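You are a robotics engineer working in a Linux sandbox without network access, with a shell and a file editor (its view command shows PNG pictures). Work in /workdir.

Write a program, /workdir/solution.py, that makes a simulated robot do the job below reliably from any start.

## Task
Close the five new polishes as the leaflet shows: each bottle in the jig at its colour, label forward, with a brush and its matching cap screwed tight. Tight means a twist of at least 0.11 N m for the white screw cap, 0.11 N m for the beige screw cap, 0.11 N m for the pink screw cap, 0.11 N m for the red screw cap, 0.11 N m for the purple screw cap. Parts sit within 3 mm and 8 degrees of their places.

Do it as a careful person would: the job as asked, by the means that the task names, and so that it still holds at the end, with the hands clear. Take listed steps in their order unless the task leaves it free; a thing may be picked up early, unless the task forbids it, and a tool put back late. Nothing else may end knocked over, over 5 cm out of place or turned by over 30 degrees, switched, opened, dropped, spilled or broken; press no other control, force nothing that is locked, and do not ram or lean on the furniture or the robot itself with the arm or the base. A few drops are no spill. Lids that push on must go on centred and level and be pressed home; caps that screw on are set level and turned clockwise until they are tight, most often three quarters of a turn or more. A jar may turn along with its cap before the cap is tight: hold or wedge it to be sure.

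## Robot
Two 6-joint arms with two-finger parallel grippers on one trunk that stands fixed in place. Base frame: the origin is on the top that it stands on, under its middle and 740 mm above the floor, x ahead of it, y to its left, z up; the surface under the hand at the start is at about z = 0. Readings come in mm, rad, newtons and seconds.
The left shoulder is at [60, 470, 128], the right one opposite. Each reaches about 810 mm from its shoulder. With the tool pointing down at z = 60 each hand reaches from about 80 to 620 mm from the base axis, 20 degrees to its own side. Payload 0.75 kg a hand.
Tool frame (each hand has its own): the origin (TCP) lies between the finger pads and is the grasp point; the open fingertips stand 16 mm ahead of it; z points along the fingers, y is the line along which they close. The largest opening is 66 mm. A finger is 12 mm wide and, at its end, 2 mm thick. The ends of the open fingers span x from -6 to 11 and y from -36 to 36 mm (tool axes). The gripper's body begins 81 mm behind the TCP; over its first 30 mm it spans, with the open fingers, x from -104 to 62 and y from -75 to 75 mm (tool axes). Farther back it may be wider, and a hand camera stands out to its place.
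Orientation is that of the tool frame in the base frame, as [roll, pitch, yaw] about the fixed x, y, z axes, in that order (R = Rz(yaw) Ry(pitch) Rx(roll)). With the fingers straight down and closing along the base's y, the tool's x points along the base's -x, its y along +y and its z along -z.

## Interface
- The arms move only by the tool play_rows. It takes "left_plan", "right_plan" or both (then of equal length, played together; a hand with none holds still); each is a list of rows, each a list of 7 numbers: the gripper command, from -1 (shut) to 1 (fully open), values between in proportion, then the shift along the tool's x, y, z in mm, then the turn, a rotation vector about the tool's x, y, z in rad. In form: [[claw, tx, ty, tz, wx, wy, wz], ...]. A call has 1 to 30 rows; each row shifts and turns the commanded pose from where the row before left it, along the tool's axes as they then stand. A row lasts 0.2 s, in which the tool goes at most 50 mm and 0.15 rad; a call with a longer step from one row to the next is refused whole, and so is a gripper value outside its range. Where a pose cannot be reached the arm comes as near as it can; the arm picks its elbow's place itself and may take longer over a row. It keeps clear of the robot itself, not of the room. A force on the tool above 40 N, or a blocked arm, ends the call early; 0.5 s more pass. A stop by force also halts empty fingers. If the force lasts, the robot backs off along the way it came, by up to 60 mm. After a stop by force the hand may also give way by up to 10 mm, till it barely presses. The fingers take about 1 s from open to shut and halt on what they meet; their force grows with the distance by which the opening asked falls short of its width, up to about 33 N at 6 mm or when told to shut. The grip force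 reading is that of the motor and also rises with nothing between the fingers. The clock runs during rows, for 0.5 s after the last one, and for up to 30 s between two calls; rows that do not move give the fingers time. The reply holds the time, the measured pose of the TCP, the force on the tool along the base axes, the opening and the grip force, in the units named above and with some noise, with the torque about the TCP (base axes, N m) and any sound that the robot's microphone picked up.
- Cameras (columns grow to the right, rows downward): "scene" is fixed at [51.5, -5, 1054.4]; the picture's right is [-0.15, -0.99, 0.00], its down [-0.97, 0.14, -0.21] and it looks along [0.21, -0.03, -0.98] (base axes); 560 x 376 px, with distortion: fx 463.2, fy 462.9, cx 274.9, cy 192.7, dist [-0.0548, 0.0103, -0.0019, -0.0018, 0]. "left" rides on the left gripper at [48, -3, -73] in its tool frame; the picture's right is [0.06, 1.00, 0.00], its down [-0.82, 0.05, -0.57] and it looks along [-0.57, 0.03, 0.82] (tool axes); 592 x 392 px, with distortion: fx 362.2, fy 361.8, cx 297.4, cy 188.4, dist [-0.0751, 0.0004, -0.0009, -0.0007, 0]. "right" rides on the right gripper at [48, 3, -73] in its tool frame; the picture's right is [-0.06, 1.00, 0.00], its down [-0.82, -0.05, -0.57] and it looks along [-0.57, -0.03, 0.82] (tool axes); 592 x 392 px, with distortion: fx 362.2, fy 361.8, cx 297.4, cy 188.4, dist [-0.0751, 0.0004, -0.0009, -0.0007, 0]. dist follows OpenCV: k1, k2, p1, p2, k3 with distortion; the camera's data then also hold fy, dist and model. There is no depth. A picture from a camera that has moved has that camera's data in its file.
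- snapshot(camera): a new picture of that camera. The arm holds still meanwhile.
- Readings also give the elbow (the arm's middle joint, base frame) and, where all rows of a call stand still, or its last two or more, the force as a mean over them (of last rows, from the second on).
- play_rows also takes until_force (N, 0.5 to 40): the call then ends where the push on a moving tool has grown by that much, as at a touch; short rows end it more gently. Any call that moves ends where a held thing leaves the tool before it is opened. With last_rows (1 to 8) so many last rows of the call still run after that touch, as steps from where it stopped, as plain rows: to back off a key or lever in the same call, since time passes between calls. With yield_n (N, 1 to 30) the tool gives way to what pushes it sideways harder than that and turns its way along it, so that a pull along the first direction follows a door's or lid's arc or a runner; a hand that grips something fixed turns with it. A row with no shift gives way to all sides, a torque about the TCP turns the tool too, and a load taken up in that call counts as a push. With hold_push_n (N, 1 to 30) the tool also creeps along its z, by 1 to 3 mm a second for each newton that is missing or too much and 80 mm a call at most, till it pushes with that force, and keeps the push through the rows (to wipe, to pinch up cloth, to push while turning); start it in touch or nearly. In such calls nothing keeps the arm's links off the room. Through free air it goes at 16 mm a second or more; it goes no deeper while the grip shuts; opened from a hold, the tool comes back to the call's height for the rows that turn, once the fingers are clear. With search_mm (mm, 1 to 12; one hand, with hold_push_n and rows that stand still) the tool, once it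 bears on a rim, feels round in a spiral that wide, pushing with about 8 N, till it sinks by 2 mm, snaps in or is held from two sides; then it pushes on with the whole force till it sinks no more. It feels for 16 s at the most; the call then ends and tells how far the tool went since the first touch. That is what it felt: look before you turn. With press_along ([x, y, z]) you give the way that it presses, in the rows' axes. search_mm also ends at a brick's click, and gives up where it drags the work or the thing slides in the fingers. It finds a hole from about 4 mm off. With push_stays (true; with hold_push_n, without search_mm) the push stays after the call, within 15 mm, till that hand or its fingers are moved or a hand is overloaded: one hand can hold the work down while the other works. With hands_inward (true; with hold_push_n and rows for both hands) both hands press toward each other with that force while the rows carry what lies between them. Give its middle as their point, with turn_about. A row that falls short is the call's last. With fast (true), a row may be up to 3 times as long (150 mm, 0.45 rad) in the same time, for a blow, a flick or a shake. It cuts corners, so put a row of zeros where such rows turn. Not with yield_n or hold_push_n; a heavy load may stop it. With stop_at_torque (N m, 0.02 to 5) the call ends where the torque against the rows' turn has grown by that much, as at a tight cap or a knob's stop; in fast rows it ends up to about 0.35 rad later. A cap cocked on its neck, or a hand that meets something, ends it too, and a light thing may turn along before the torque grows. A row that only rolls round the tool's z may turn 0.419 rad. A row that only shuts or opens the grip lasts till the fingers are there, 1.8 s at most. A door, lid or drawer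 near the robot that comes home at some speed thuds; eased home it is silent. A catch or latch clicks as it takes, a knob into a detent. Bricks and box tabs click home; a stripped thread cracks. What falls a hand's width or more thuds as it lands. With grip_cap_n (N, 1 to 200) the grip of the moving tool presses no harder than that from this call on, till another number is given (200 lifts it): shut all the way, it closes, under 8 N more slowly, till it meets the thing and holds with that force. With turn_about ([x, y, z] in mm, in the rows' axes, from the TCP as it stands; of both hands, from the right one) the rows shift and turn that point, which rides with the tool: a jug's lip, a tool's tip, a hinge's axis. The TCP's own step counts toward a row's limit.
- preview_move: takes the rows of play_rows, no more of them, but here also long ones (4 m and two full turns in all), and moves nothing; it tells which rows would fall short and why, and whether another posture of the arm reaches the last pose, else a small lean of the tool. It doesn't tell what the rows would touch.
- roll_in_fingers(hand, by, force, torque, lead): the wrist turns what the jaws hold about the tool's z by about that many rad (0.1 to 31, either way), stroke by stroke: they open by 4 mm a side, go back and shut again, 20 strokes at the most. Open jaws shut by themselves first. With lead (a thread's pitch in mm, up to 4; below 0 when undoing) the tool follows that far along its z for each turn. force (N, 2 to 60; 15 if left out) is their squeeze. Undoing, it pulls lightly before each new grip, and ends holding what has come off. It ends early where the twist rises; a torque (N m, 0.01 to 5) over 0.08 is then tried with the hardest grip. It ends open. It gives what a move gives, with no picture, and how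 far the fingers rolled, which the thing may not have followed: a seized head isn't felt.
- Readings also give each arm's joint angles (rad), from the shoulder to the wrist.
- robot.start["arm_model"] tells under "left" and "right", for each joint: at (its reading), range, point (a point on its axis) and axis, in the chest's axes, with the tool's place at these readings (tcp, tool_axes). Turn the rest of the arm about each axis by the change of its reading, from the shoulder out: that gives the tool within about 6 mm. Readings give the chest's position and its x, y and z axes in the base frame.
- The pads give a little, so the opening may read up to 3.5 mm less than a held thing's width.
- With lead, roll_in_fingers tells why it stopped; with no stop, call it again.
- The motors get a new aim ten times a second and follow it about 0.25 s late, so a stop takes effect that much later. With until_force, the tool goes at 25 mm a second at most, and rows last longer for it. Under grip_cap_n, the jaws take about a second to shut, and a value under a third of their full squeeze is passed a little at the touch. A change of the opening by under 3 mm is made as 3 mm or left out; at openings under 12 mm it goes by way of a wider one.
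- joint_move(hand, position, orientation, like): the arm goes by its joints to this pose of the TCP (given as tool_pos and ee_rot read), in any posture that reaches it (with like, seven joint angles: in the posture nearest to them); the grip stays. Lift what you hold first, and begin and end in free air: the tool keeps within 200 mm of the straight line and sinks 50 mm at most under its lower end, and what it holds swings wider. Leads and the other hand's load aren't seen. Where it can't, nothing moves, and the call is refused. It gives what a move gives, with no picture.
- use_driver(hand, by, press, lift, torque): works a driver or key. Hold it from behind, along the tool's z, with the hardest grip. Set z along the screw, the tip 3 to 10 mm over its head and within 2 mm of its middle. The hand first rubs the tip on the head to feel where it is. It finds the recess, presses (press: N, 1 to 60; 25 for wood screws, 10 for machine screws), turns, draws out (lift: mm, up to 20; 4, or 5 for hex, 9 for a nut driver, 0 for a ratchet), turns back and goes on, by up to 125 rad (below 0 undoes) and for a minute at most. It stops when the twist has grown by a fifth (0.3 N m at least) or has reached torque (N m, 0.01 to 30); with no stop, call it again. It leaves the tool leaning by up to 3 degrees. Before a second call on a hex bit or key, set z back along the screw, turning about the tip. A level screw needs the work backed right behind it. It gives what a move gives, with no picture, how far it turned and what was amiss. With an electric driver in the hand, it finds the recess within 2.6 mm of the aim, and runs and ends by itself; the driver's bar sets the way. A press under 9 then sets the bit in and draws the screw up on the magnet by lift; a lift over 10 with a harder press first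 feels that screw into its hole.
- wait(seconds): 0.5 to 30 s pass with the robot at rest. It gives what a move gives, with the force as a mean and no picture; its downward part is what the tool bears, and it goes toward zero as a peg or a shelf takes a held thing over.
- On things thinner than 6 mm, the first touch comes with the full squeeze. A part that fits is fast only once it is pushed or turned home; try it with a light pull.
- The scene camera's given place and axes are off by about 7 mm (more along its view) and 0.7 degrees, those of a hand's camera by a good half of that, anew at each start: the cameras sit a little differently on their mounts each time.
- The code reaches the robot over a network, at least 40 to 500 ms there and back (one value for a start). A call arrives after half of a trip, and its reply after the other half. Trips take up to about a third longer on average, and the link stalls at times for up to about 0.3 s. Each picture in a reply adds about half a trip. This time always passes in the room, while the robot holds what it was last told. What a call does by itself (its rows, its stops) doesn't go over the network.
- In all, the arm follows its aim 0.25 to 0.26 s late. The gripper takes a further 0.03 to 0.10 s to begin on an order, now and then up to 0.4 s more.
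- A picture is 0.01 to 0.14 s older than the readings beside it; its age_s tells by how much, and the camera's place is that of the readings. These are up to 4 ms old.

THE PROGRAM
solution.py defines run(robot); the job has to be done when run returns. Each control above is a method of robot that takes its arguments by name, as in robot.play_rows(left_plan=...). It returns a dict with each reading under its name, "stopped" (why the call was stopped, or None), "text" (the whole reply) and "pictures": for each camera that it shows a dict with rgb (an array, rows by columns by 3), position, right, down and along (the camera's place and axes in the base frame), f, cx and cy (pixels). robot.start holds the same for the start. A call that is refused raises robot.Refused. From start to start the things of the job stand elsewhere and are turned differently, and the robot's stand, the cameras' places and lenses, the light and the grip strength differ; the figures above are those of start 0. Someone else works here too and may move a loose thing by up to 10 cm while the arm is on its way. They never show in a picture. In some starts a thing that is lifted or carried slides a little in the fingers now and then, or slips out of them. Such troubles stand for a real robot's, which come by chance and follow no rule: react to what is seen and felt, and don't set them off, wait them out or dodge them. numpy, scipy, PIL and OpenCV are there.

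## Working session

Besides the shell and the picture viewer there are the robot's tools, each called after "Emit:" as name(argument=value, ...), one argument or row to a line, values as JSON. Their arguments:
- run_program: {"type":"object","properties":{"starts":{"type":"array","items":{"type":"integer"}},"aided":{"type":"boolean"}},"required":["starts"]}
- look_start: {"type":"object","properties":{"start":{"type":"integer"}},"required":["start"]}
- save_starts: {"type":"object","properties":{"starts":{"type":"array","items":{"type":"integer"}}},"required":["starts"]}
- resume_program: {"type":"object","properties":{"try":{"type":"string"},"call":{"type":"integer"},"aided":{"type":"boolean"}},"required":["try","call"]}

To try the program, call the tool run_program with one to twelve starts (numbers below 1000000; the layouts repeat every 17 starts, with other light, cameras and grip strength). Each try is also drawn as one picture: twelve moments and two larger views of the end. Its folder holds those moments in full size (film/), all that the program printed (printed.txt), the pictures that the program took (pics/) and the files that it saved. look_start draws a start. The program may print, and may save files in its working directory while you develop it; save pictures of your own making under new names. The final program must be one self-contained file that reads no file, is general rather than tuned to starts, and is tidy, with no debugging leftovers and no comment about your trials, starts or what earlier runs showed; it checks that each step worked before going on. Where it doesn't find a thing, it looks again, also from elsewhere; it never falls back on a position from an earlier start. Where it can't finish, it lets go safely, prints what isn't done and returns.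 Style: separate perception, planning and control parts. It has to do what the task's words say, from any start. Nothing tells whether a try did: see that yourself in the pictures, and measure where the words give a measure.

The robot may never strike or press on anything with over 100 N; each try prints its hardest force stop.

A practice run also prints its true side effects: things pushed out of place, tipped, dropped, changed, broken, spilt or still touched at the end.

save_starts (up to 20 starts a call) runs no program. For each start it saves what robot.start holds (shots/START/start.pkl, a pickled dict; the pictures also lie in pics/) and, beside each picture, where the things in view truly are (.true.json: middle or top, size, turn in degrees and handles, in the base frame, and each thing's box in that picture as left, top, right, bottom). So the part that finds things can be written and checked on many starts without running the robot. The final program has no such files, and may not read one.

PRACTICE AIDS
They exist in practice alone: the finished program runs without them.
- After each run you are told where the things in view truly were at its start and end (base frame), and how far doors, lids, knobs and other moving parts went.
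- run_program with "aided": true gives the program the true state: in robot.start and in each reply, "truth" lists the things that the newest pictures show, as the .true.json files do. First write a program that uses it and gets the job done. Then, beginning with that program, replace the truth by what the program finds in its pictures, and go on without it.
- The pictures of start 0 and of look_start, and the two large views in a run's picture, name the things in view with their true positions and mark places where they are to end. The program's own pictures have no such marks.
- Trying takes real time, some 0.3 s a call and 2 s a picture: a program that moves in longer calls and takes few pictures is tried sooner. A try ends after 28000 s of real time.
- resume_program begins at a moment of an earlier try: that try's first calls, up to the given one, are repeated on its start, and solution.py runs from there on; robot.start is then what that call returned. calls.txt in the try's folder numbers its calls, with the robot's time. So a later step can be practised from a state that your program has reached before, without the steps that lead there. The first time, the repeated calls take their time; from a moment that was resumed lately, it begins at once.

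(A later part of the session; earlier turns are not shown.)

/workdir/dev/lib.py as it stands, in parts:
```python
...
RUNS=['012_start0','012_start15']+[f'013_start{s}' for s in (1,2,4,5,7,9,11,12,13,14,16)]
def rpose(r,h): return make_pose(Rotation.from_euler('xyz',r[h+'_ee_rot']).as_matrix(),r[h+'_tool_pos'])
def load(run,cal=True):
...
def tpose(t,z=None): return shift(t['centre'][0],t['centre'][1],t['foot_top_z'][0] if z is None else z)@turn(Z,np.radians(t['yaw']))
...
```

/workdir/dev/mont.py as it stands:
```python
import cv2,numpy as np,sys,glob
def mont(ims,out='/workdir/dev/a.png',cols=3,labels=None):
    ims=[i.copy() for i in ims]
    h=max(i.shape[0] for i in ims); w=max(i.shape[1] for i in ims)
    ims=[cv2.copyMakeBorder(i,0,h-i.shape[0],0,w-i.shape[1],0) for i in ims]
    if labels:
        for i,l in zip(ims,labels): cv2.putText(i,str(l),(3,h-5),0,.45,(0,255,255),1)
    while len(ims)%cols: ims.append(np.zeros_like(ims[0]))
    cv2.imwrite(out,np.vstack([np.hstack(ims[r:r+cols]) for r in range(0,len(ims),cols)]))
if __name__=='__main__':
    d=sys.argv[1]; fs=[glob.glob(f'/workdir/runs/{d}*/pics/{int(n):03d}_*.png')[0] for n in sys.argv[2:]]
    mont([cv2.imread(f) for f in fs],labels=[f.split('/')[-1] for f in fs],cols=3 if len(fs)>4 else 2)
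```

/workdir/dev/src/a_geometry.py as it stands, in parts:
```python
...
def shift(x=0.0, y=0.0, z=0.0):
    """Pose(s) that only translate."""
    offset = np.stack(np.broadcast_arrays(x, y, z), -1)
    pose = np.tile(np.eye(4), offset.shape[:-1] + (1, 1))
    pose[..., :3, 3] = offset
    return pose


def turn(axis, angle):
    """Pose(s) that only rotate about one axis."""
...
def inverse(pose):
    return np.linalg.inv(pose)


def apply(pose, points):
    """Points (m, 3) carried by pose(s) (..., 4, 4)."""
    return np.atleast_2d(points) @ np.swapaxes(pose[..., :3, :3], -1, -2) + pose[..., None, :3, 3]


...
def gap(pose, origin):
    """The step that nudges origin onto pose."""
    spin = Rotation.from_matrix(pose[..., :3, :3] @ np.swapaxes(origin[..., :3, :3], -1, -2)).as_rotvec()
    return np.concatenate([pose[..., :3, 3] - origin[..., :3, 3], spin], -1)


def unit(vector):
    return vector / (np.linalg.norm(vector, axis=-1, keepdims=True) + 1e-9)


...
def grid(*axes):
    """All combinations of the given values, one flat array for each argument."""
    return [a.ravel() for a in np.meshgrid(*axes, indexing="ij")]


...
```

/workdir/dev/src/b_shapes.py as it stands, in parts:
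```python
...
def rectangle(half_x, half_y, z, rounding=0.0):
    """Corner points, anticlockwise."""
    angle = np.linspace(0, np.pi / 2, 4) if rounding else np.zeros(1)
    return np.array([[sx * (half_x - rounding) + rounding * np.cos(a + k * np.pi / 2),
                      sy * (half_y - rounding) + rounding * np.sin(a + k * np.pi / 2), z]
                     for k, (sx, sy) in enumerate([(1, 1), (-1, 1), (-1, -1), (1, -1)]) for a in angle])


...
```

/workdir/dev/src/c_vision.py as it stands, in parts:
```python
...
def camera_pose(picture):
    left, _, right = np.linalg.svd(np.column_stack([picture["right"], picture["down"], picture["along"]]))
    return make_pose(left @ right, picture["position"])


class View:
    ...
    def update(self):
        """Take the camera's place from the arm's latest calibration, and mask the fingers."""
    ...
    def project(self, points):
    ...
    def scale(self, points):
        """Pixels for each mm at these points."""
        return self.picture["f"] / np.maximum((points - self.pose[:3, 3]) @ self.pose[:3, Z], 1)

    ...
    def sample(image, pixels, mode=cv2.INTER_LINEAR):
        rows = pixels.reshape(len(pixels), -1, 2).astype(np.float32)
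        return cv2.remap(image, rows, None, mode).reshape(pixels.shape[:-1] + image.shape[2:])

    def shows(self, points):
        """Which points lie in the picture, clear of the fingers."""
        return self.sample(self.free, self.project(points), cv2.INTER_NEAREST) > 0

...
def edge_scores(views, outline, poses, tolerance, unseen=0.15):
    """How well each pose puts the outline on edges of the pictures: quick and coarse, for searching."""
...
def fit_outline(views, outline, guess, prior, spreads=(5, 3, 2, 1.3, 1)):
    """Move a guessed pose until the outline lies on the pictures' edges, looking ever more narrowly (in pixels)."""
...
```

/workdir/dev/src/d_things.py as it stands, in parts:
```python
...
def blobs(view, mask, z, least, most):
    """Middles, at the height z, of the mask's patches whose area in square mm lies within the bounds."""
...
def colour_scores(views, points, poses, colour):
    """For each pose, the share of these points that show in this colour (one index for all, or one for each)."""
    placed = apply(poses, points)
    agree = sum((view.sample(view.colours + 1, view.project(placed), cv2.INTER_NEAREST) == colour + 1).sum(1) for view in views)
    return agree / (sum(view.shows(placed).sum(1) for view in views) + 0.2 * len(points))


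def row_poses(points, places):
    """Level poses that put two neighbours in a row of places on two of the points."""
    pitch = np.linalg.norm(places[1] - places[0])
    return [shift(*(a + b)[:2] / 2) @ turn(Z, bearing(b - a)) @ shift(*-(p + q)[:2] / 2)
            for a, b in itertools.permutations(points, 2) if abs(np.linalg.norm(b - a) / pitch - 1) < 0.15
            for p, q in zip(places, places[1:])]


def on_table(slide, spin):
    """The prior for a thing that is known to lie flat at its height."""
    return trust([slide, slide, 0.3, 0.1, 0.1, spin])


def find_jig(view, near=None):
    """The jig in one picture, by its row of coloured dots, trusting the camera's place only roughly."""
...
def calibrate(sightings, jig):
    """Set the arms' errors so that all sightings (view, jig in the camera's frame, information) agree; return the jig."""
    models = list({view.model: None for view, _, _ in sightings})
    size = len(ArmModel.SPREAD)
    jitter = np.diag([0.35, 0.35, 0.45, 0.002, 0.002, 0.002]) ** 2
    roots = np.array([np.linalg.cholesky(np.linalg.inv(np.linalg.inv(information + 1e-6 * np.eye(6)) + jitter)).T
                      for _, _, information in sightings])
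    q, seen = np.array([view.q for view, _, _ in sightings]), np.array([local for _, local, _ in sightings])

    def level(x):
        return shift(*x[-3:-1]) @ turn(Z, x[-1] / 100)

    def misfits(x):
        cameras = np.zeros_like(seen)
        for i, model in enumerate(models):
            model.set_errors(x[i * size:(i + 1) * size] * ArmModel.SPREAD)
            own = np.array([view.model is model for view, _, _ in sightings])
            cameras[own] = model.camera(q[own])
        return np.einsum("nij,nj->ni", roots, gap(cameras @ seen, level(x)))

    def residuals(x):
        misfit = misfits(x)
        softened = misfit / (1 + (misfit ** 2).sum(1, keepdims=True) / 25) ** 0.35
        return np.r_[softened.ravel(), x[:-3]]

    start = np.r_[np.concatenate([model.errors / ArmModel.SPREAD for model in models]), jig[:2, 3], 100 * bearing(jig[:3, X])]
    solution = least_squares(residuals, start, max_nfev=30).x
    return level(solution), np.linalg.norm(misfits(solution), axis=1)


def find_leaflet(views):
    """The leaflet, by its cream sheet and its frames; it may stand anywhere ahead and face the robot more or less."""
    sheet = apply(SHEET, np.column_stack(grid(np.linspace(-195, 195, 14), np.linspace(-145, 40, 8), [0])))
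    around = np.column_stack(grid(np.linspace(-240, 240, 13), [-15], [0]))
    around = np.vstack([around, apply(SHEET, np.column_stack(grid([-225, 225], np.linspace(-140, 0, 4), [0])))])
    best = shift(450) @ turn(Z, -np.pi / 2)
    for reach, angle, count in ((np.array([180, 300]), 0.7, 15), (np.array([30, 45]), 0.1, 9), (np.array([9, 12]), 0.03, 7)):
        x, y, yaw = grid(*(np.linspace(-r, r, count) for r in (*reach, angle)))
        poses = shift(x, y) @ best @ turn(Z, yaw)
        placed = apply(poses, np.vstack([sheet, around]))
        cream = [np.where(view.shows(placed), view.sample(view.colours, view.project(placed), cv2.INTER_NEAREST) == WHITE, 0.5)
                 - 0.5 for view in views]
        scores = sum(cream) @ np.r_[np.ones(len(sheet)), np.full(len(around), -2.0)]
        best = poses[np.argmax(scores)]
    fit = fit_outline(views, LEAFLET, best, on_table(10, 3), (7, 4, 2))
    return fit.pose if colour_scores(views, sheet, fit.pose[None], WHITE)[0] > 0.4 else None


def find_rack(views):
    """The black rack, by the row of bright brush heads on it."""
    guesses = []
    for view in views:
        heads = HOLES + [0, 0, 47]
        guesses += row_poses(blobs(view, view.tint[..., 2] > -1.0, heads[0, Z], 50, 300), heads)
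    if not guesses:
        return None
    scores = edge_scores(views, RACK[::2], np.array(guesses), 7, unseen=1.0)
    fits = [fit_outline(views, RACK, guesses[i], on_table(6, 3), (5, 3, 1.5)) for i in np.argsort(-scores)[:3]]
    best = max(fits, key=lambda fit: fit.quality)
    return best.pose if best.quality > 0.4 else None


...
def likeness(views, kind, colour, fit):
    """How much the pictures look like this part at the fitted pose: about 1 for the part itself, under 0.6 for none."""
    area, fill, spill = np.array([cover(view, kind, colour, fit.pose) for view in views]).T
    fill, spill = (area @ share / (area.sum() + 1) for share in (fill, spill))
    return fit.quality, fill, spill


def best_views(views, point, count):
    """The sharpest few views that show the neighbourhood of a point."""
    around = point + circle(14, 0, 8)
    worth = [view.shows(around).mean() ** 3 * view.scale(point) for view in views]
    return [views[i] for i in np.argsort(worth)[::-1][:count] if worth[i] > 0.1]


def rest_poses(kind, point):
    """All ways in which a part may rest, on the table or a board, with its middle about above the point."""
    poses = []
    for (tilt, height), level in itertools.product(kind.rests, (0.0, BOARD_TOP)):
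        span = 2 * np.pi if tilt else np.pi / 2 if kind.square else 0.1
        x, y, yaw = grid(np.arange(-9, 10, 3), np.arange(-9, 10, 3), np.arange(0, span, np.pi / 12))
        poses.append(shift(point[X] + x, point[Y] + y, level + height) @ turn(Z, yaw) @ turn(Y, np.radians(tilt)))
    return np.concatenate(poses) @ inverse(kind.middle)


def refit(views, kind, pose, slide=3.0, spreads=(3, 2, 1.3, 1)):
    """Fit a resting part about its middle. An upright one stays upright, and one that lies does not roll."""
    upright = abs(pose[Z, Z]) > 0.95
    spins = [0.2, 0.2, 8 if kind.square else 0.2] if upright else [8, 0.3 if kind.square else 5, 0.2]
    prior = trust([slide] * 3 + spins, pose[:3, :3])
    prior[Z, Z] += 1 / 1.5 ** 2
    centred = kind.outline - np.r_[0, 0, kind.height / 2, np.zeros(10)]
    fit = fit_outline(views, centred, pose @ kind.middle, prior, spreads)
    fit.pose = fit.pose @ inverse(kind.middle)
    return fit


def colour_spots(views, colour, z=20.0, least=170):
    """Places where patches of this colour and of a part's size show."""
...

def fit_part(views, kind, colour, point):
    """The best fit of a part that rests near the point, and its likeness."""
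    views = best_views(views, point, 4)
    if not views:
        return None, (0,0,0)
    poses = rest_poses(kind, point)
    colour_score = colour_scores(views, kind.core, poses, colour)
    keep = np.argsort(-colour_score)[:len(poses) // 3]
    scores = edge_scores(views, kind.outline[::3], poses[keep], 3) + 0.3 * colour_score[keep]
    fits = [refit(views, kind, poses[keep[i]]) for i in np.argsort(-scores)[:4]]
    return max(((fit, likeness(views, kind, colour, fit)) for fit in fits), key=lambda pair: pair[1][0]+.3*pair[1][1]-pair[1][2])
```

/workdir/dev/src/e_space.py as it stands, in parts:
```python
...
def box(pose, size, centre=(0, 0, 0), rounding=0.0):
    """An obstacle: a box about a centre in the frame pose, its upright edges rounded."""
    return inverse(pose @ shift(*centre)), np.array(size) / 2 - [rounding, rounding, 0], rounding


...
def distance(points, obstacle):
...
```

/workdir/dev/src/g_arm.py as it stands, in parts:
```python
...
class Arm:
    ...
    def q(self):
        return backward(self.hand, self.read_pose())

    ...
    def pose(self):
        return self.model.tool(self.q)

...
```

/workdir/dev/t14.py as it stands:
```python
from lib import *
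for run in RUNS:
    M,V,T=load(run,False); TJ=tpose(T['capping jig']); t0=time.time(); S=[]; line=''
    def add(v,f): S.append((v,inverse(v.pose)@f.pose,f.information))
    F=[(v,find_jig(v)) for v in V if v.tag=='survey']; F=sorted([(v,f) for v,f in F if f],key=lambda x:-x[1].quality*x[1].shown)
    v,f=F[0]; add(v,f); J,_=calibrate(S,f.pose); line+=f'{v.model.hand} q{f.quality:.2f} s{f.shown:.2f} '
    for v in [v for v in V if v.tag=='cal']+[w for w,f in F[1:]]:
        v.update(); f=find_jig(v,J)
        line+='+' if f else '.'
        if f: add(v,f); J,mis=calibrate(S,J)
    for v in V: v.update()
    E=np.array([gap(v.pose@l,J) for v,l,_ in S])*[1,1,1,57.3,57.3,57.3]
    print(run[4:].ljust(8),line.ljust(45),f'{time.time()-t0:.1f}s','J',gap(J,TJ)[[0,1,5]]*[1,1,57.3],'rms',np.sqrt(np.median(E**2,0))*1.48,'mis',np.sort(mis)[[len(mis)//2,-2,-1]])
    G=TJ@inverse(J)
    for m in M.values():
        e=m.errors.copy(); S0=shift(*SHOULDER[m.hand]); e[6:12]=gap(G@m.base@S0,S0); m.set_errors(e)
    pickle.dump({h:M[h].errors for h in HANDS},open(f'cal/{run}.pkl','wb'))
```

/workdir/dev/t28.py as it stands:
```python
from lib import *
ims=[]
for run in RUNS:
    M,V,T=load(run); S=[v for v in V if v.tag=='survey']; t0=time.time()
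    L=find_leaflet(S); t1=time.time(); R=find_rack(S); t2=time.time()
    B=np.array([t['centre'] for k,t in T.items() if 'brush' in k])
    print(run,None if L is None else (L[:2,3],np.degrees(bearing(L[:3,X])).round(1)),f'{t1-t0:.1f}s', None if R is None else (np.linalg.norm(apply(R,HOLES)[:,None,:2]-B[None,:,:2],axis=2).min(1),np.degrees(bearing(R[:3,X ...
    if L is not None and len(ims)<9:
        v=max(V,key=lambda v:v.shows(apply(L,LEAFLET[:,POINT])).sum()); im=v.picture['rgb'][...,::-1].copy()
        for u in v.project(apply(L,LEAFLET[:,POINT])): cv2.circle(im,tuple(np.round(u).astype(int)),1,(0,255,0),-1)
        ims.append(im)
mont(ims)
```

```bash
cd /workdir/dev; cat > t31.py <<'E'
from lib import *
run='013_start2'
M,V,T=load(run); TJ=tpose(T['capping jig']); L=pickle.load(open(f'/workdir/runs/{run}/log.pkl','rb'))
for v in V:
    if v.tag=='cal' and v.model.hand=='right':
        f=find_jig(v,TJ); r=L[v.call-1][2]; g=gap(f.pose,TJ)
        print(v.call,g*[1,1,1,57,57,57],v.pose[:3,Z],v.pose[:3,3].round(0),r['right_force'],r['stopped'],(camera_pose(v.picture)-rpose(r,'right')@v.model.mount)[:3,3],np.array(r['right_joint angles'])[[0,1,3,4,5,6]]-v.q,round(f.quality,2))
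E
python t31.py
```

```text
67 [0.82 2.38 2.81 0.29 0.5  0.3 ] [-0.7   0.51 -0.5 ] [414. -14. 139.] [-4.7, -5.9, -0.7] None [-0.46  0.66  0.29] [-0. -0.  0. -0.  0. -0.] 0.77
69 [-1.07 -1.98 -0.55 -0.07  0.31 -0.1 ] [-0.56  0.46 -0.69] [ 377. -138.  192.] [6.0, 7.5, 1.4] None [-0.2   0.51 -0.04] [ 0.   -0.    0.   -0.01  0.   -0.  ] 0.75
71 [ 0.26 -0.24  0.86  0.27 -0.24 -0.18] [-0.23  0.78 -0.58] [ 303. -144.  165.] [4.7, 5.8, 0.1] None [ 0.14  0.78 -0.09] [ 0. -0.  0. -0.  0.  0.] 0.78
73 [-0.2   0.07  0.06  0.06  0.39  0.08] [ 0.26  0.45 -0.86] [202. -85. 289.] [-2.1, -7.9, -4.1] None [0.43 0.34 0.29] [ 0. -0.  0.  0.  0. -0.] 0.78
75 [ 4.33 12.03 12.63  2.1  -0.51  0.32] [ 0.24  0.44 -0.86] [218.  16. 225.] [-3.1, -9.0, -2.6] None [ 0.06 -0.02  0.17] [-0.  0. -0.  0.  0. -0.] 0.73
77 [-2.71 -6.24 -6.02 -0.79  0.7   0.07] [ 0.28  0.24 -0.93] [224. -69. 199.] [3.9, 10.3, 0.5] None [0.37 0.09 0.02] [ 0.  0. -0.  0.  0. -0.] 0.74
79 [ 0.11 -0.12  0.25 -0.17  0.06 -0.34] [ 0.76  0.43 -0.49] [ 89. -71. 178.] [0.0, 7.5, -0.9] None [ 0.35  0.43 -0.09] [-0.  0.  0.  0.  0. -0.] 0.7
81 [-0.06 -0.14  0.1   0.07  0.07 -0.  ] [ 0.35 -0.13 -0.93] [213. -19. 215.] [-3.7, -8.4, -2.3] None [0.04 0.11 0.15] [-0.  0. -0.  0. -0. -0.] 0.84
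83 [-0.04 -0.09 -0.18 -0.05 -0.13 -0.1 ] [ 0.71  0.3  -0.64] [125.  43. 181.] [-1.9, -9.2, -1.3] None [0.54 0.22 0.05] [ 0. -0.  0.  0.  0. -0.] 0.7
85 [ 0.13  0.21 -0.02  0.13 -0.09  0.1 ] [ 0.59 -0.18 -0.79] [156.  66. 211.] [-3.3, -11.6, -3.5] None [ 0.23 -0.15 -0.13] [ 0. -0.  0.  0. -0. -0.] 0.67
```

```bash
cd /workdir/dev; cat > t31.py <<'E'
from lib import *
for run in RUNS:
    M,V,T=load(run); TJ=tpose(T['capping jig']); L=pickle.load(open(f'/workdir/runs/{run}/log.pkl','rb')); prev=None
    for v in V:
        if v.tag=='cal':
            f=find_jig(v,TJ)
            if f:
                g=gap(f.pose,TJ); r=L[v.call-1][2]; n=len(L[v.call-1][1][v.model.hand+'_plan']); dt=r['t']-[x[2]['t'] for x in L[:v.call-1] if 't' in x[2]][-1]
                if np.linalg.norm(g[:3])>1.3 or v.q[2]<.6: print(run,v.model.hand[0],v.call,g*[1,1,1,57,57,57],v.q,(v.q-prev)[:3],round(f.quality,2),n,round(dt-n*.2,2),v.picture['age_s'])
        prev=v.q
E
python t31.py
```

```text
012_start0 l 33 [ 0.35  0.12 -0.02 -0.03 -0.34  0.02] [-0.89  0.84  0.58 -0.25  1.7   1.44] [ 0.2   0.4  -0.72] 0.83 7 1.2 0.047
012_start0 l 37 [-1.4   0.71  0.35  0.71  2.32 -0.  ] [-1.11  0.25  1.29  0.    1.6  -0.01] [-0.32  0.1  -0.54] 0.69 11 1.1 0.028
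012_start0 r 76 [-0.16  0.17  0.14 -0.07 -0.06 -0.02] [ 1.39  0.87  0.57 -0.27  1.68  1.43] [ 0.42  0.41 -0.7 ] 0.78 7 1.2 0.043
012_start15 r 61 [-0.03 -0.05  0.08  0.25  0.09  0.08] [ 0.98  0.95  0.48  0.25  1.68 -1.39] [ 1.76  1.14 -1.61] 0.68 23 0.8 0.038
012_start15 r 69 [ 0.36  0.01  0.   -0.19 -0.22 -0.02] [ 1.17  0.9   0.52 -0.    1.73  0.  ] [-0.09  0.54 -0.61] 0.67 6 1.2 0.038
013_start1 r 82 [ 0.06 -0.13 -0.24  0.    0.02  0.1 ] [ 1.39  0.88  0.56 -0.26  1.67  1.42] [ 0.43  0.43 -0.72] 0.76 7 1.4 0.039
013_start2 r 67 [0.82 2.38 2.81 0.29 0.5  0.3 ] [ 0.89  0.99  0.46  0.51  1.69 -1.52] [ 1.54  1.09 -1.64] 0.77 23 0.6 0.05
013_start2 r 69 [-1.07 -1.98 -0.55 -0.07  0.31 -0.1 ] [ 0.85  0.37  1.39  0.28  1.38 -1.6 ] [-0.04 -0.62  0.93] 0.75 7 0.7 0.027
013_start2 r 75 [ 4.33 12.03 12.63  2.1  -0.51  0.32] [ 1.27  0.92  0.34 -0.    1.88  0.01] [ 0.03  0.57 -0.79] 0.73 6 0.8 0.05
013_start2 r 77 [-2.71 -6.24 -6.02 -0.79  0.7   0.07] [1.17 0.54 1.17 0.03 1.6  0.18] [-0.09 -0.39  0.83] 0.74 6 0.7 0.026
013_start4 r 79 [ 0.16 -0.01 -0.71  0.32 -0.33  0.04] [1.09 0.86 0.53 0.25 1.85 1.23] [-0.4   0.7  -1.09] 0.84 11 1.3 0.045
013_start4 r 81 [-0.08  0.33  0.22  0.3  -0.13  0.13] [ 1.34  0.83  0.57 -0.01  1.75  2.35] [ 0.25 -0.03  0.04] 0.79 11 1.3 0.024
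013_start5 r 74 [ 0.12  0.1  -0.59 -0.1   0.37  0.  ] [ 1.18  0.7   0.55 -0.01  1.89  0.01] [ 0.26  0.28 -0.87] 0.8 11 1.1 0.043
013_start5 r 78 [-0.14 -0.02  0.28  0.11  0.19 -0.01] [1.12 0.87 0.57 0.03 1.87 0.18] [-0.1  -0.01 -0.03] 0.81 7 1.1 0.02
013_start5 r 82 [ 0.07 -0.06  0.14  0.01  0.09 -0.04] [1.07 0.98 0.29 0.27 1.95 1.26] [-0.39  0.6  -1.12] 0.83 13 1.1 0.014
013_start7 r 69 [ 0.04  0.2  -0.25  0.09 -0.28 -0.03] [ 1.11  0.87  0.54  0.19  1.58 -0.89] [ 1.63  1.07 -1.67] 0.73 20 0.7 0.131
013_start7 r 85 [ 0.26  0.06 -0.35 -0.17 -0.29 -0.11] [ 1.49  0.9   0.41 -0.21  1.67  0.9 ] [ 0.34  0.15 -0.32] 0.73 9 1.0 0.138
013_start9 l 39 [-0.08  0.12  0.    0.2   0.17 -0.04] [-1.08  0.85  0.49  0.    1.81 -0.01] [ 0.    0.54 -0.7 ] 0.76 6 0.7 0.033
013_start9 r 80 [-0.1   0.03  0.32 -0.07  0.31  0.07] [1.23 0.87 0.52 0.   1.74 1.3 ] [-0.17  0.75 -1.28] 0.73 9 0.7 0.037
013_start11 l 49 [ 0.2   0.07 -0.22 -0.12 -0.4  -0.  ] [-1.38  0.86  0.57  0.26  1.71 -1.57] [-0.03  0.39 -0.71] 0.64 5 0.8 0.054
013_start12 r 69 [-0.05  0.3   0.    0.36  0.19 -0.  ] [ 0.83  0.94  0.41  0.27  1.77 -1.41] [-0.5   0.34 -0.63] 0.76 8 0.8 0.018
013_start12 r 81 [-0.13  0.18  0.31  0.16  0.26 -0.07] [ 1.28  0.98  0.4  -0.26  1.72  1.38] [-0.22  0.78 -1.31] 0.79 9 1.0 0.014
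013_start13 r 86 [ 0.12  0.16  0.08  0.17 -0.3   0.03] [1.28 0.83 0.54 0.   1.77 1.46] [-0.15  0.41 -0.82] 0.66 5 1.9 0.032
013_start14 l 41 [ 0.04 -0.04  0.4   0.11  0.53 -0.09] [-1.31  0.92  0.45 -0.03  1.93 -0.19] [-0.07  0.78 -1.32] 0.75 8 0.7 0.049
013_start14 l 45 [-0.2   0.11  0.33 -0.01  0.23  0.  ] [-1.33  0.85  0.58 -0.13  1.76 -1.26] [ 0.43  0.91 -1.37] 0.73 16 0.8 0.042
013_start14 r 68 [ 0.51 -0.01  0.54 -0.21 -1.23  0.05] [ 1.38  0.92  0.46 -0.26  1.87 -1.23] [ 2.28  1.03 -1.66] 0.75 24 0.6 0.033
013_start16 r 67 [ 0.49 -0.19  0.2  -0.1  -0.07  0.17] [ 0.98  1.02  0.42  0.51  1.72 -1.51] [ 1.64  1.12 -1.7 ] 0.8 24 0.7 0.027
013_start16 r 85 [-0.01  0.09  0.29 -0.08 -0.23 -0.04] [ 1.38  0.88  0.45 -0.01  1.8   1.46] [-0.15  0.22 -0.48] 0.73 9 1.1 0.029
```

```bash
cd /workdir/dev; python - <<'E'
p='src/d_things.py'; s=open(p).read()
s=s.replace('''    fit = fit_outline(views, LEAFLET, best, on_table(10, 3), (7, 4, 2))
''','''    poses = fit_outline(views, LEAFLET, best, on_table(10, 3), (7, 4, 2)).pose @ shift(np.arange(-90, 91, 4))
    fit = fit_outline(views, LEAFLET, poses[np.argmax(edge_scores(views, LEAFLET, poses, 7))], on_table(10, 3), (4, 2))
''')
s=s.replace('''    guesses = []
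    for view in views:
        heads = HOLES + [0, 0, 47]
        guesses += row_poses(blobs(view, view.tint[..., 2] > -1.0, heads[0, Z], 50, 300), heads)
''','''    guesses, heads = [], HOLES + [0, 0, 47]
    for view in views:
        spots = cv2.morphologyEx(view.tint[..., 2], cv2.MORPH_TOPHAT, np.ones((35, 35))) > 0.55
        guesses += row_poses(blobs(view, spots & (view.colours <= WHITE), heads[0, Z], 50, 300), heads)
''')
s=s.replace("""    scores = edge_scores(views, RACK[::2], np.array(guesses), 7, unseen=1.0)
""","""    views = sorted(views, key=lambda view: -view.shows(np.array(guesses)[:, :3, 3]).mean())[:8]
    scores = edge_scores(views, RACK[::2], np.array(guesses), 7, unseen=1.0)
""")
s=s.replace("return best.pose if best.quality > 0.4 else None","print(len(guesses),[round(f.quality,2) for f in fits])\n    return best.pose if best.quality > 0.4 else None")
s=s.replace('''    solution = least_squares(residuals, start, max_nfev=30).x
    return level(solution), np.linalg.norm(misfits(solution), axis=1)''','''    solution = least_squares(residuals, start, max_nfev=30).x
    return level(solution), np.linalg.norm(misfits(solution), axis=1)''')
open(p,'w').write(s)
E
python - <<'E'
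p='/workdir/dev/t14.py'; s=open(p).read()
s=s.replace("    for v in V: v.update()\n    E=","    while mis.max()>5: S.pop(np.argmax(mis)); J,mis=calibrate(S,J); line+='x'\n    for v in V: v.update()\n    E=")
open(p,'w').write(s)
E
python t14.py; sed -i 's/S=\[v for v in V if v.tag==.survey.\]/S=[v for v in V if v.tag in ("survey","cal")]/' t28.py; python t28.py
```

```text
start0   right q0.85 s0.62 +++++.++++++++++++++++      11.8s J [0.89 4.57 0.53] rms [0.21 0.14 0.3  0.13 0.25 0.04] mis [0.88 3.04 3.86]
start15  left q0.80 s0.84 ++++++++++++++++++++++.      11.5s J [3.84 0.6  0.22] rms [0.12 0.18 0.22 0.33 0.15 0.07] mis [1.02 1.68 2.47]
start1   right q0.85 s0.62 ++++++++++++++++++.+        10.0s J [-6.97 -0.2   0.15] rms [0.16 0.14 0.21 0.11 0.23 0.04] mis [0.88 1.9  2.96]
start2   left q0.84 s0.78 ++++++++++...++++++++++++xx  10.5s J [-6.11 -2.76 -0.76] rms [0.21 0.11 0.25 0.18 0.23 0.1 ] mis [0.89 2.17 3.18]
start4   left q0.77 s0.78 ++++++++++++++++++++         8.6s J [ 1.76 -2.15  0.02] rms [0.16 0.32 0.29 0.38 0.24 0.09] mis [1.08 1.54 1.55]
start5   left q0.79 s0.88 ++++++++++++++++++.++        9.9s J [ 0.1  -0.11 -0.  ] rms [0.21 0.14 0.33 0.06 0.29 0.04] mis [1.01 2.02 3.7 ]
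start7   left q0.73 s0.70 ++++++++++++++++++++++++     11.0s J [-0.46  0.87 -0.04] rms [0.2  0.17 0.44 0.16 0.37 0.07] mis [0.93 1.71 1.79]
start9   right q0.78 s0.73 ++++++++++++++++++++++      9.8s J [ 2.88 -0.09 -0.43] rms [0.13 0.16 0.19 0.11 0.18 0.08] mis [0.74 1.41 1.61]
start11  right q0.84 s0.76 ++++++++++++++++++.+        9.1s J [-5.1  -1.11  0.13] rms [0.29 0.18 0.24 0.16 0.45 0.04] mis [1.11 1.63 2.26]
start12  left q0.81 s0.72 +++++++++++++++++++++++      9.7s J [-2.3   2.15  0.3 ] rms [0.17 0.17 0.32 0.36 0.19 0.09] mis [0.87 1.65 2.08]
start13  left q0.85 s0.84 +++++++++++++++++++++        8.6s J [-4.85  2.11  0.43] rms [0.25 0.23 0.27 0.14 0.36 0.06] mis [0.96 1.89 3.08]
start14  right q0.81 s0.84 ++++++++.+++++++++++++      9.5s J [ 1.68 -3.19 -0.55] rms [0.25 0.12 0.32 0.14 0.36 0.08] mis [1.21 2.21 2.28]
start16  right q0.84 s0.67 +++++++++++++++++++++++++   10.0s J [-3.11  0.21  0.41] rms [0.2  0.18 0.31 0.13 0.33 0.05] mis [0.92 1.89 4.8 ]
240 [np.float64(0.76), np.float64(0.76), np.float64(0.76)]
012_start0 (array([482.36,  20.38]), np.float64(-79.2)) 4.4s (array([0.24, 0.26, 0.28, 0.3 , 0.32]), np.float64(90.0)) 0.6s
264 [np.float64(0.75), np.float64(0.75), np.float64(0.75)]
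012_start15 (array([404.72, -12.15]), np.float64(-84.4)) 4.1s (array([1.29, 1.21, 1.14, 1.07, 1.01]), np.float64(89.9)) 0.6s
184 [np.float64(0.77), np.float64(0.77), np.float64(0.77)]
013_start1 (array([456.72, -24.  ]), np.float64(-84.7)) 4.1s (array([0.21, 0.22, 0.23, 0.23, 0.24]), np.float64(90.0)) 0.6s
168 [np.float64(0.76), np.float64(0.76), np.float64(0.76)]
013_start2 (array([413.91,  77.02]), np.float64(-80.5)) 4.2s (array([0.25, 0.24, 0.25, 0.28, 0.32]), np.float64(90.1)) 0.6s
208 [np.float64(0.76), np.float64(0.76), np.float64(0.76)]
013_start4 (array([418.77,  59.31]), np.float64(-101.8)) 4.0s (array([1.54, 1.4 , 1.27, 1.14, 1.  ]), np.float64(89.8)) 0.6s
200 [np.float64(0.77), np.float64(0.77), np.float64(0.77)]
013_start5 (array([466.82,  99.46]), np.float64(-97.8)) 3.9s (array([0.17, 0.18, 0.2 , 0.22, 0.25]), np.float64(90.1)) 0.6s
224 [np.float64(0.77), np.float64(0.77), np.float64(0.77)]
013_start7 (array([421.32,  90.66]), np.float64(-91.7)) 4.0s (array([0.42, 0.43, 0.44, 0.45, 0.46]), np.float64(90.0)) 0.6s
216 [np.float64(0.78), np.float64(0.78), np.float64(0.78)]
013_start9 (array([446.7 ,  -1.43]), np.float64(-87.6)) 4.1s (array([2.63, 2.32, 2.02, 1.72, 1.44]), np.float64(90.5)) 0.6s
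184 [np.float64(0.74), np.float64(0.74), np.float64(0.74)]
013_start11 (array([466.9 , -55.94]), np.float64(-93.3)) 4.3s (array([0.6 , 0.48, 0.44, 0.61, 0.5 ]), np.float64(91.0)) 0.6s
216 [np.float64(0.76), np.float64(0.76), np.float64(0.76)]
013_start12 (array([464.81,  99.77]), np.float64(-84.5)) 4.3s (array([0.23, 0.23, 0.22, 0.22, 0.22]), np.float64(90.0)) 0.6s
256 [np.float64(0.74), np.float64(0.74), np.float64(0.74)]
013_start13 (array([431.48, 115.25]), np.float64(-100.4)) 4.2s (array([1.63, 1.46, 1.3 , 1.13, 0.97]), np.float64(89.7)) 0.6s
240 [np.float64(0.79), np.float64(0.79), np.float64(0.79)]
013_start14 (array([334.98,  -0.39]), np.float64(-86.5)) 4.1s (array([0.77, 0.51, 0.52, 0.89, 0.57]), np.float64(82.7)) 0.6s
168 [np.float64(0.77), np.float64(0.77), np.float64(0.77)]
013_start16 (array([381.28,  78.37]), np.float64(-89.7)) 4.1s (array([1.61, 1.54, 1.46, 1.39, 1.32]), np.float64(89.9)) 0.6s
```

```bash
cd /workdir/dev; sed -i '/print(len(guesses)/d' src/d_things.py; cat > t32.py <<'E'
from lib import *
R=[]
for run in RUNS:
    M,V,T=load(run); S=[v for v in V if v.tag in sys.argv[1].split(',')]; L=find_leaflet([v for v in V if v.tag=='survey']); t0=time.time(); n=0
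    for c,name in enumerate(COLOURS):
        sp=[p for p in colour_spots(S,c) if p[0]>-40 and abs(p[1])<560 and not (lambda l:l[1]>-10 and abs(l[0])<260)(apply(inverse(L),p)[0])]; n+=len(sp)
        for kind,key in ((BOTTLES,f'square {name} bottle'),(CAPS,f'{name} screw cap')):
            t=T[key]; res=[]
            for p in sp:
                f,l=fit_part(S,kind,c,p)
                if f is None: continue
                m=(f.pose@kind.middle)[:3,3]; e=m-t['centre']; tilt=np.degrees(np.arccos(abs(f.pose[Z,Z])))
                good=np.linalg.norm(e)<5
                R.append((kind is CAPS,c,good,*l,f.shown,*e,tilt-min(t['tilt'],180-t['tilt']),np.linalg.norm(p[:2]-t['centre'][:2])<30)); res.append((l[0]+.3*l[1]-l[2],good,l,e,tilt))
            res.sort(key=lambda r:-r[0])
            if not res or not res[0][1]: print('  MISS',run,key,t['centre'],[(np.array(r[2]),r[3],round(r[4])) for r in res[:2]])
    print(run,n,f'{time.time()-t0:.1f}s')
R=np.array(R,float); pickle.dump(R,open('parts.pkl','wb'))
for k in (0,1):
    G=R[(R[:,0]==k)&(R[:,2]==1)]; B=R[(R[:,0]==k)&(R[:,11]==0)]
    print('kind',k,len(G),len(B)); print(np.percentile(G[:,3:11],[0,5,50,95,100],axis=0)); print(B[np.argsort(-(B[:,3]+.3*B[:,4]-B[:,5]))[:8]][:,[1,3,4,5,6]])
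E
python t32.py survey
```

```text
  MISS 012_start0 square beige bottle [316.0, 201.0, 34.0] [(array([0.62, 0.49, 0.  ]), array([32.66,  4.15, -7.88]), 0), (array([0.37, 0.48, 0.  ]), array([-126.28, -325.51,  -20.94]), 90)]
012_start0 11 5.0s
012_start15 11 5.8s
013_start1 11 5.4s
013_start2 13 5.8s
013_start4 11 5.5s
  MISS 013_start5 square red bottle [357.0, 372.0, 34.0] [(array([0.63, 0.51, 0.  ]), array([ 4.59, -1.24, -7.84]), 0), (array([0.5 , 0.67, 0.  ]), array([-266.01, -399.25,   -0.48]), 0)]
013_start5 12 5.5s
  MISS 013_start7 square white bottle [224.0, 368.0, 34.0] [(array([0.73, 0.59, 0.  ]), array([ 0.48, -0.67, -7.53]), 0), (array([0.27, 0.46, 0.  ]), array([ -70.03, -572.07,  -18.55]), 90)]
013_start7 10 3.9s
013_start9 13 5.8s
013_start11 11 5.8s
013_start12 11 6.1s
013_start13 12 6.1s
013_start14 10 4.7s
013_start16 11 5.5s
kind 0 63 82
[[ 0.5   0.37  0.    0.54 -2.86 -0.88 -2.12  0.02]
 [ 0.57  0.42  0.    0.61 -1.99 -0.61 -0.86  0.03]
 [ 0.68  0.52  0.    0.86  0.36 -0.13  0.1   0.09]
 [ 0.76  0.67  0.    1.    1.29  0.56  0.75  0.2 ]
 [ 0.79  0.73  0.01  1.    2.05  1.03  1.26  0.25]]
[[1.   0.62 0.49 0.   1.  ]
 [0.   0.67 0.14 0.   0.97]
 [3.   0.5  0.67 0.   1.  ]
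 [3.   0.46 0.73 0.   1.  ]
 [2.   0.51 0.54 0.   1.  ]
 [3.   0.47 0.67 0.   1.  ]
 [2.   0.44 0.73 0.   0.56]
 [0.   0.61 0.13 0.   0.97]]
kind 1 72 75
[[  0.65   0.47   0.     0.57  -1.82  -1.52  -3.14 -10.82]
 [  0.72   0.77   0.     0.7   -1.58  -1.29  -0.77  -4.37]
 [  0.81   0.95   0.     0.94  -0.1   -0.12   0.03  -0.91]
 [  0.85   0.98   0.     1.     1.79   0.63   0.76   0.05]
 [  0.86   1.     0.04   1.     3.31   1.18   2.66   1.76]]
[[2.   0.74 0.71 0.01 1.  ]
 [0.   0.72 0.62 0.01 0.82]
 [2.   0.69 0.72 0.1  0.8 ]
 [3.   0.61 0.7  0.06 1.  ]
 [1.   0.62 0.68 0.07 0.76]
 [2.   0.71 0.5  0.1  0.98]
 [3.   0.62 0.72 0.1  0.99]
 [0.   0.7  0.57 0.17 1.  ]]
```

```bash
cd /workdir/dev; python - <<'E'
p='src/d_things.py'; s=open(p).read()
a=s.index("def rest_poses("); b=s.index("def refit(")
s=s[:a]+'''def rest_poses(kind, point):
    """For each way in which a part may rest on the table or a board, its poses with the middle about above the point."""
    for (tilt, height), level in itertools.product(kind.rests, (0.0, BOARD_TOP)):
        span = 2 * np.pi if tilt else np.pi / 2 if kind.square else 0.1
        x, y, yaw = grid(np.arange(-9, 10, 3), np.arange(-9, 10, 3), np.arange(0, span, np.pi / 12))
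        middles = shift(point[X] + x, point[Y] + y, level + height) @ turn(Z, yaw) @ turn(Y, np.radians(tilt))
        yield middles @ inverse(kind.middle)


'''+s[b:]
a=s.index("def fit_part(")
s=s[:a]+'''def fit_part(views, kind, colour, point):
    """The best pose for a part that rests near the point, and its likeness."""
    views = best_views(views, point, 4)
    if not views:
        return None, 0.0
    guesses = []
    for poses in rest_poses(kind, point):
        colouring = colour_scores(views, kind.core, poses, colour)
        keep = np.argsort(-colouring)[:max(49, len(poses) // 4)]
        scores = edge_scores(views, kind.outline[::3], poses[keep], 3) + 0.3 * colouring[keep]
        guesses.append((scores.max(), poses[keep[np.argmax(scores)]]))
    fits = [refit(views, kind, pose) for _, pose in sorted(guesses, key=lambda guess: -guess[0])[:4]]
    return max(((fit.pose, likeness(views, kind, colour, fit)) for fit in fits), key=lambda pair: pair[1])


def unhidden(view, points, obstacles):
    """Whether all the points show, with none of the obstacles in the line of sight."""
    rays = points[:, None] + unit(view.pose[:3, 3] - points)[:, None] * np.arange(4, 120, 4)[:, None]
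    return view.shows(points).all() and all(distance(rays, obstacle).min() > 0 for obstacle in obstacles)


def sharpness(view, face):
    """Pixels for each mm of a flat face (a pose with z pointing out of it) along its most foreshortened direction."""
    return view.scale(face[:3, 3]) * (unit(view.pose[:3, 3] - face[:3, 3]) @ face[:3, Z])


def label_signs(view, face, colour):
    """How much a dark line of text stands out on a bottle's face."""
    x, y = np.meshgrid(np.arange(-7, 7.1, 0.5), np.arange(-10, 10.1, 0.5))
    pixels = view.project(apply(face, np.c_[x.ravel(), y.ravel(), 0 * x.ravel()])).reshape(*x.shape, 2)
    light = np.log(view.sample(view.rgb, pixels)[..., 1] + 0.02)
    rows = np.convolve(light.mean(1), np.ones(5) / 5, "valid")
    dip = (np.minimum(rows[:-20], rows[20:]) - rows[10:-10])[3:-3].max()
    tex=np.sort(np.abs(np.diff(light[14:27],2,axis=1)).mean(1))[-6:].mean()
    return dip, (view.sample(view.colours, pixels, cv2.INTER_NEAREST)[8:-8] == colour).mean(),tex
'''
s=s.replace('''    return fit.quality, fill, spill
''','''    return (fit.quality + 0.3 * fill - spill) * min(1.0, fill / 0.3, fit.shown / 0.4)
''')
open(p,'w').write(s)
E
cat > t33.py <<'E'
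from lib import *
R=[]; ims=[]
for run in RUNS:
    M,V,T=load(run); S=[v for v in V if v.tag in('bottles','near')and v.model.hand=='left']; P={}
    for c,name in enumerate(COLOURS):
        t=T[f'square {name} bottle']; P[c],l=fit_part(S,BOTTLES,c,np.array(t['centre']))
        e=(P[c]@BOTTLES.middle)[:3,3]-t['centre']
        if np.linalg.norm(e)>2.5 or l<.7: print('pose',run,name,e,l)
    for c in range(5):
        obs=[box(P[k],(28,28,38),(0,0,19),4) for k in P if k!=c]+[box(P[k],(13,13,51),(0,0,25),6) for k in P if k!=c]
        rows=[]
        for k in range(4):
            F=P[c]@turn(Z,k*np.pi/2)@shift(0,-14,19.5)@turn(X,np.pi/2)
            for v in S:
                sh=sharpness(v,F)
                if sh>.4 and unhidden(v,apply(F,rectangle(7,7,0)),obs): rows.append((c,k,sh,*label_signs(v,F,c)))
        rows=np.array(rows).reshape(-1,6)
        if len(rows)==0: print('none',run,c); continue
        m=[np.median(rows[rows[:,1]==k,3]) if (rows[:,1]==k).any() else -1 for k in range(4)]
        best=np.argmax(m) if max(m)>.07 else -1
        R+= [(*r,r[1]==best) for r in rows]
        if sum(x>.05 for x in m)!=1: print(run,c,np.array(m))
R=np.array(R)
for c in range(5):
    for lab in (1,0):
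        G=R[(R[:,0]==c)&(R[:,6]==lab)]; print(c,lab,len(G),*[np.percentile(G[:,i],[0,5,50,95,100]) for i in (3,4,5)])
E
python t33.py
```

```text
pose 012_start0 beige [  0.46   2.91 -10.26] 0.2090406630873493
pose 012_start0 pink [-0.34 -0.02 -0.07] 0.6355191491318801
pose 012_start0 purple [0.02 0.02 0.33] 0.6911088926709653
012_start0 0 [-0.14 -0.04 -0.   -0.02]
012_start0 1 [-1.   -0.06  0.   -1.  ]
012_start0 2 [ 0.02 -1.   -1.   -1.  ]
012_start0 3 [-0.03 -0.08 -0.02  0.01]
012_start0 4 [-1.   -0.08 -0.02 -0.01]
012_start15 0 [-0.1  -0.03  0.07  0.09]
012_start15 2 [ 0.04 -1.   -1.   -0.03]
013_start1 0 [-0.07 -0.07 -0.   -0.  ]
013_start1 2 [ 0.03 -1.   -1.    0.  ]
013_start1 3 [ 0.   -1.   -0.13  0.  ]
013_start1 4 [-1.   -1.   -0.04 -0.13]
013_start2 0 [-0.11 -0.08  0.03  0.04]
013_start2 2 [-0.07 -1.   -1.    0.02]
013_start2 3 [ 0.05 -1.    0.05  0.07]
013_start4 3 [ 0.14 -0.03 -0.01  0.13]
013_start4 4 [-1.   -0.   -0.02  0.05]
013_start5 0 [-0.06  0.01 -1.   -1.  ]
013_start5 1 [-1.   -0.07 -0.01 -0.05]
013_start5 2 [ 0. -1. -1. -0.]
013_start5 3 [ 0.05 -1.   -1.    0.04]
013_start5 4 [-0.04 -0.01  0.   -1.  ]
013_start7 0 [-0.09 -0.07 -0.    0.05]
013_start7 2 [-0.09 -1.   -0.04 -0.02]
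pose 013_start9 white [-2.68 -0.07  0.23] 0.8245993978384185
pose 013_start9 pink [-3.21  0.1   0.13] 0.8238900191395457
pose 013_start9 red [-2.89  0.8  -0.  ] 0.8234383663636118
013_start9 2 [ 0.12 -1.   -1.    0.09]
013_start9 3 [ 0.07 -1.    0.09 -0.02]
013_start11 0 [-0.03 -0.14  0.03 -0.  ]
013_start11 3 [-1.   -0.1  -0.04 -0.11]
013_start12 2 [ 0.02 -1.   -1.   -0.04]
013_start12 3 [ 0.13  0.   -0.01  0.12]
013_start13 1 [-1.   -0.06 -0.01 -1.  ]
013_start13 2 [ 0.05 -1.   -1.    0.05]
013_start13 3 [ 0.13  0.05 -0.05  0.14]
013_start14 4 [ 0.03  0.06 -0.05  0.08]
013_start16 3 [ 0.11 -0.    0.05  0.21]
0 1 12 [0.05 0.05 0.08 0.14 0.14] [0.   0.01 0.4  0.82 0.84] [0.03 0.03 0.06 0.11 0.11]
0 0 62 [-0.15 -0.12 -0.03  0.05  0.07] [0.   0.   0.33 0.98 1.  ] [0.   0.01 0.01 0.03 0.07]
1 1 17 [0.09 0.09 0.14 0.21 0.23] [0.   0.   0.   0.09 0.1 ] [0.02 0.02 0.05 0.16 0.21]
1 0 54 [-0.1  -0.08 -0.01  0.03  0.05] [0.   0.08 0.82 1.   1.  ] [0.   0.01 0.01 0.02 0.02]
2 1 6 [0.06 0.07 0.1  0.14 0.15] [0.  0.  0.9 1.  1. ] [0.01 0.01 0.01 0.04 0.05]
2 0 31 [-0.18 -0.09  0.    0.08  0.09] [0.   0.   0.98 1.   1.  ] [0.   0.01 0.01 0.03 0.04]
3 1 12 [0.05 0.05 0.14 0.21 0.21] [0.   0.   0.03 0.89 0.97] [0.02 0.02 0.08 0.2  0.23]
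3 0 53 [-0.15 -0.13 -0.    0.13  0.17] [0.   0.   0.46 1.   1.  ] [0.01 0.01 0.02 0.06 0.18]
4 1 7 [0.03 0.05 0.09 0.13 0.13] [0. 0. 0. 0. 0.] [0.08 0.08 0.09 0.12 0.13]
4 0 73 [-0.19 -0.09 -0.02  0.09  0.3 ] [0.   0.   0.26 0.89 1.  ] [0.   0.01 0.01 0.04 0.08]
```

```bash
cd /workdir/dev; cat > t34.py <<'E'
from lib import *
D=[]
x,y=np.meshgrid(np.arange(-15,15.1,.5),np.arange(16,-18.1,-.5))
for run in RUNS:
    M,V,T=load(run); S=[v for v in V if v.tag in('bottles','near')and v.model.hand=='left']; P={}
    for c,name in enumerate(COLOURS):
        t=T[f'square {name} bottle']; P[c],l=fit_part(S,BOTTLES,c,np.array(t['centre']))
    for c in range(5):
        if run=='012_start0' and c==1: continue
        obs=[box(P[k],(28,28,38),(0,0,19),4) for k in P if k!=c]+[box(P[k],(13,13,51),(0,0,25),6) for k in P if k!=c]
        for k in range(4):
            F=P[c]@turn(Z,k*np.pi/2)@shift(0,-14,19.5)@turn(X,np.pi/2)
            for v in S+[v for v in V if v.tag=='survey']:
                sh=sharpness(v,F)
                if sh>.35 and unhidden(v,apply(F,rectangle(7,7,0)),obs):
                    px=v.project(apply(F,np.c_[x.ravel(),y.ravel(),0*x.ravel()])).reshape(*x.shape,2)
                    D.append(dict(run=run,c=c,k=k,sh=sh,cos=sh/v.scale(F[:3,3]),rgb=v.sample(v.rgb,px),tint=v.sample(v.tint,px),col=v.sample(v.colours,px,cv2.INTER_NEAREST)))
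pickle.dump(D,open('faces.pkl','wb')); print(len(D))
E
python t34.py; cat > t35.py <<'E'
from lib import *
D=pickle.load(open('faces.pkl','rb')); rows=[]
for run,c in [('013_start5',0),('013_start1',0),('013_start2',0),('012_start15',0),('013_start11',0),('013_start5',1),('013_start4',3),('013_start13',3),('013_start14',4),('013_start9',2),('013_start5',4),('013_start1',4)]:
    r=[]
    for k in range(4):
        for d in sorted([d for d in D if (d['run'],d['c'],d['k'])==(run,c,k)],key=lambda d:-d['sh'])[:4]:
            im=(d['rgb'][...,::-1]*255).astype(np.uint8).copy(); cv2.putText(im,f"{d['sh']:.1f} {d['cos']:.1f}",(1,8),0,.3,(0,255,255)); r.append(im)
        r.append(np.zeros((69,8,3),np.uint8))
    r=np.hstack(r); rows.append(cv2.copyMakeBorder(r,0,2,0,1010-r.shape[1],0))
cv2.imwrite('a.png',cv2.resize(np.vstack(rows),None,fx=1.5,fy=1.5,interpolation=cv2.INTER_CUBIC))
E
python t35.py
```

```text
465
```

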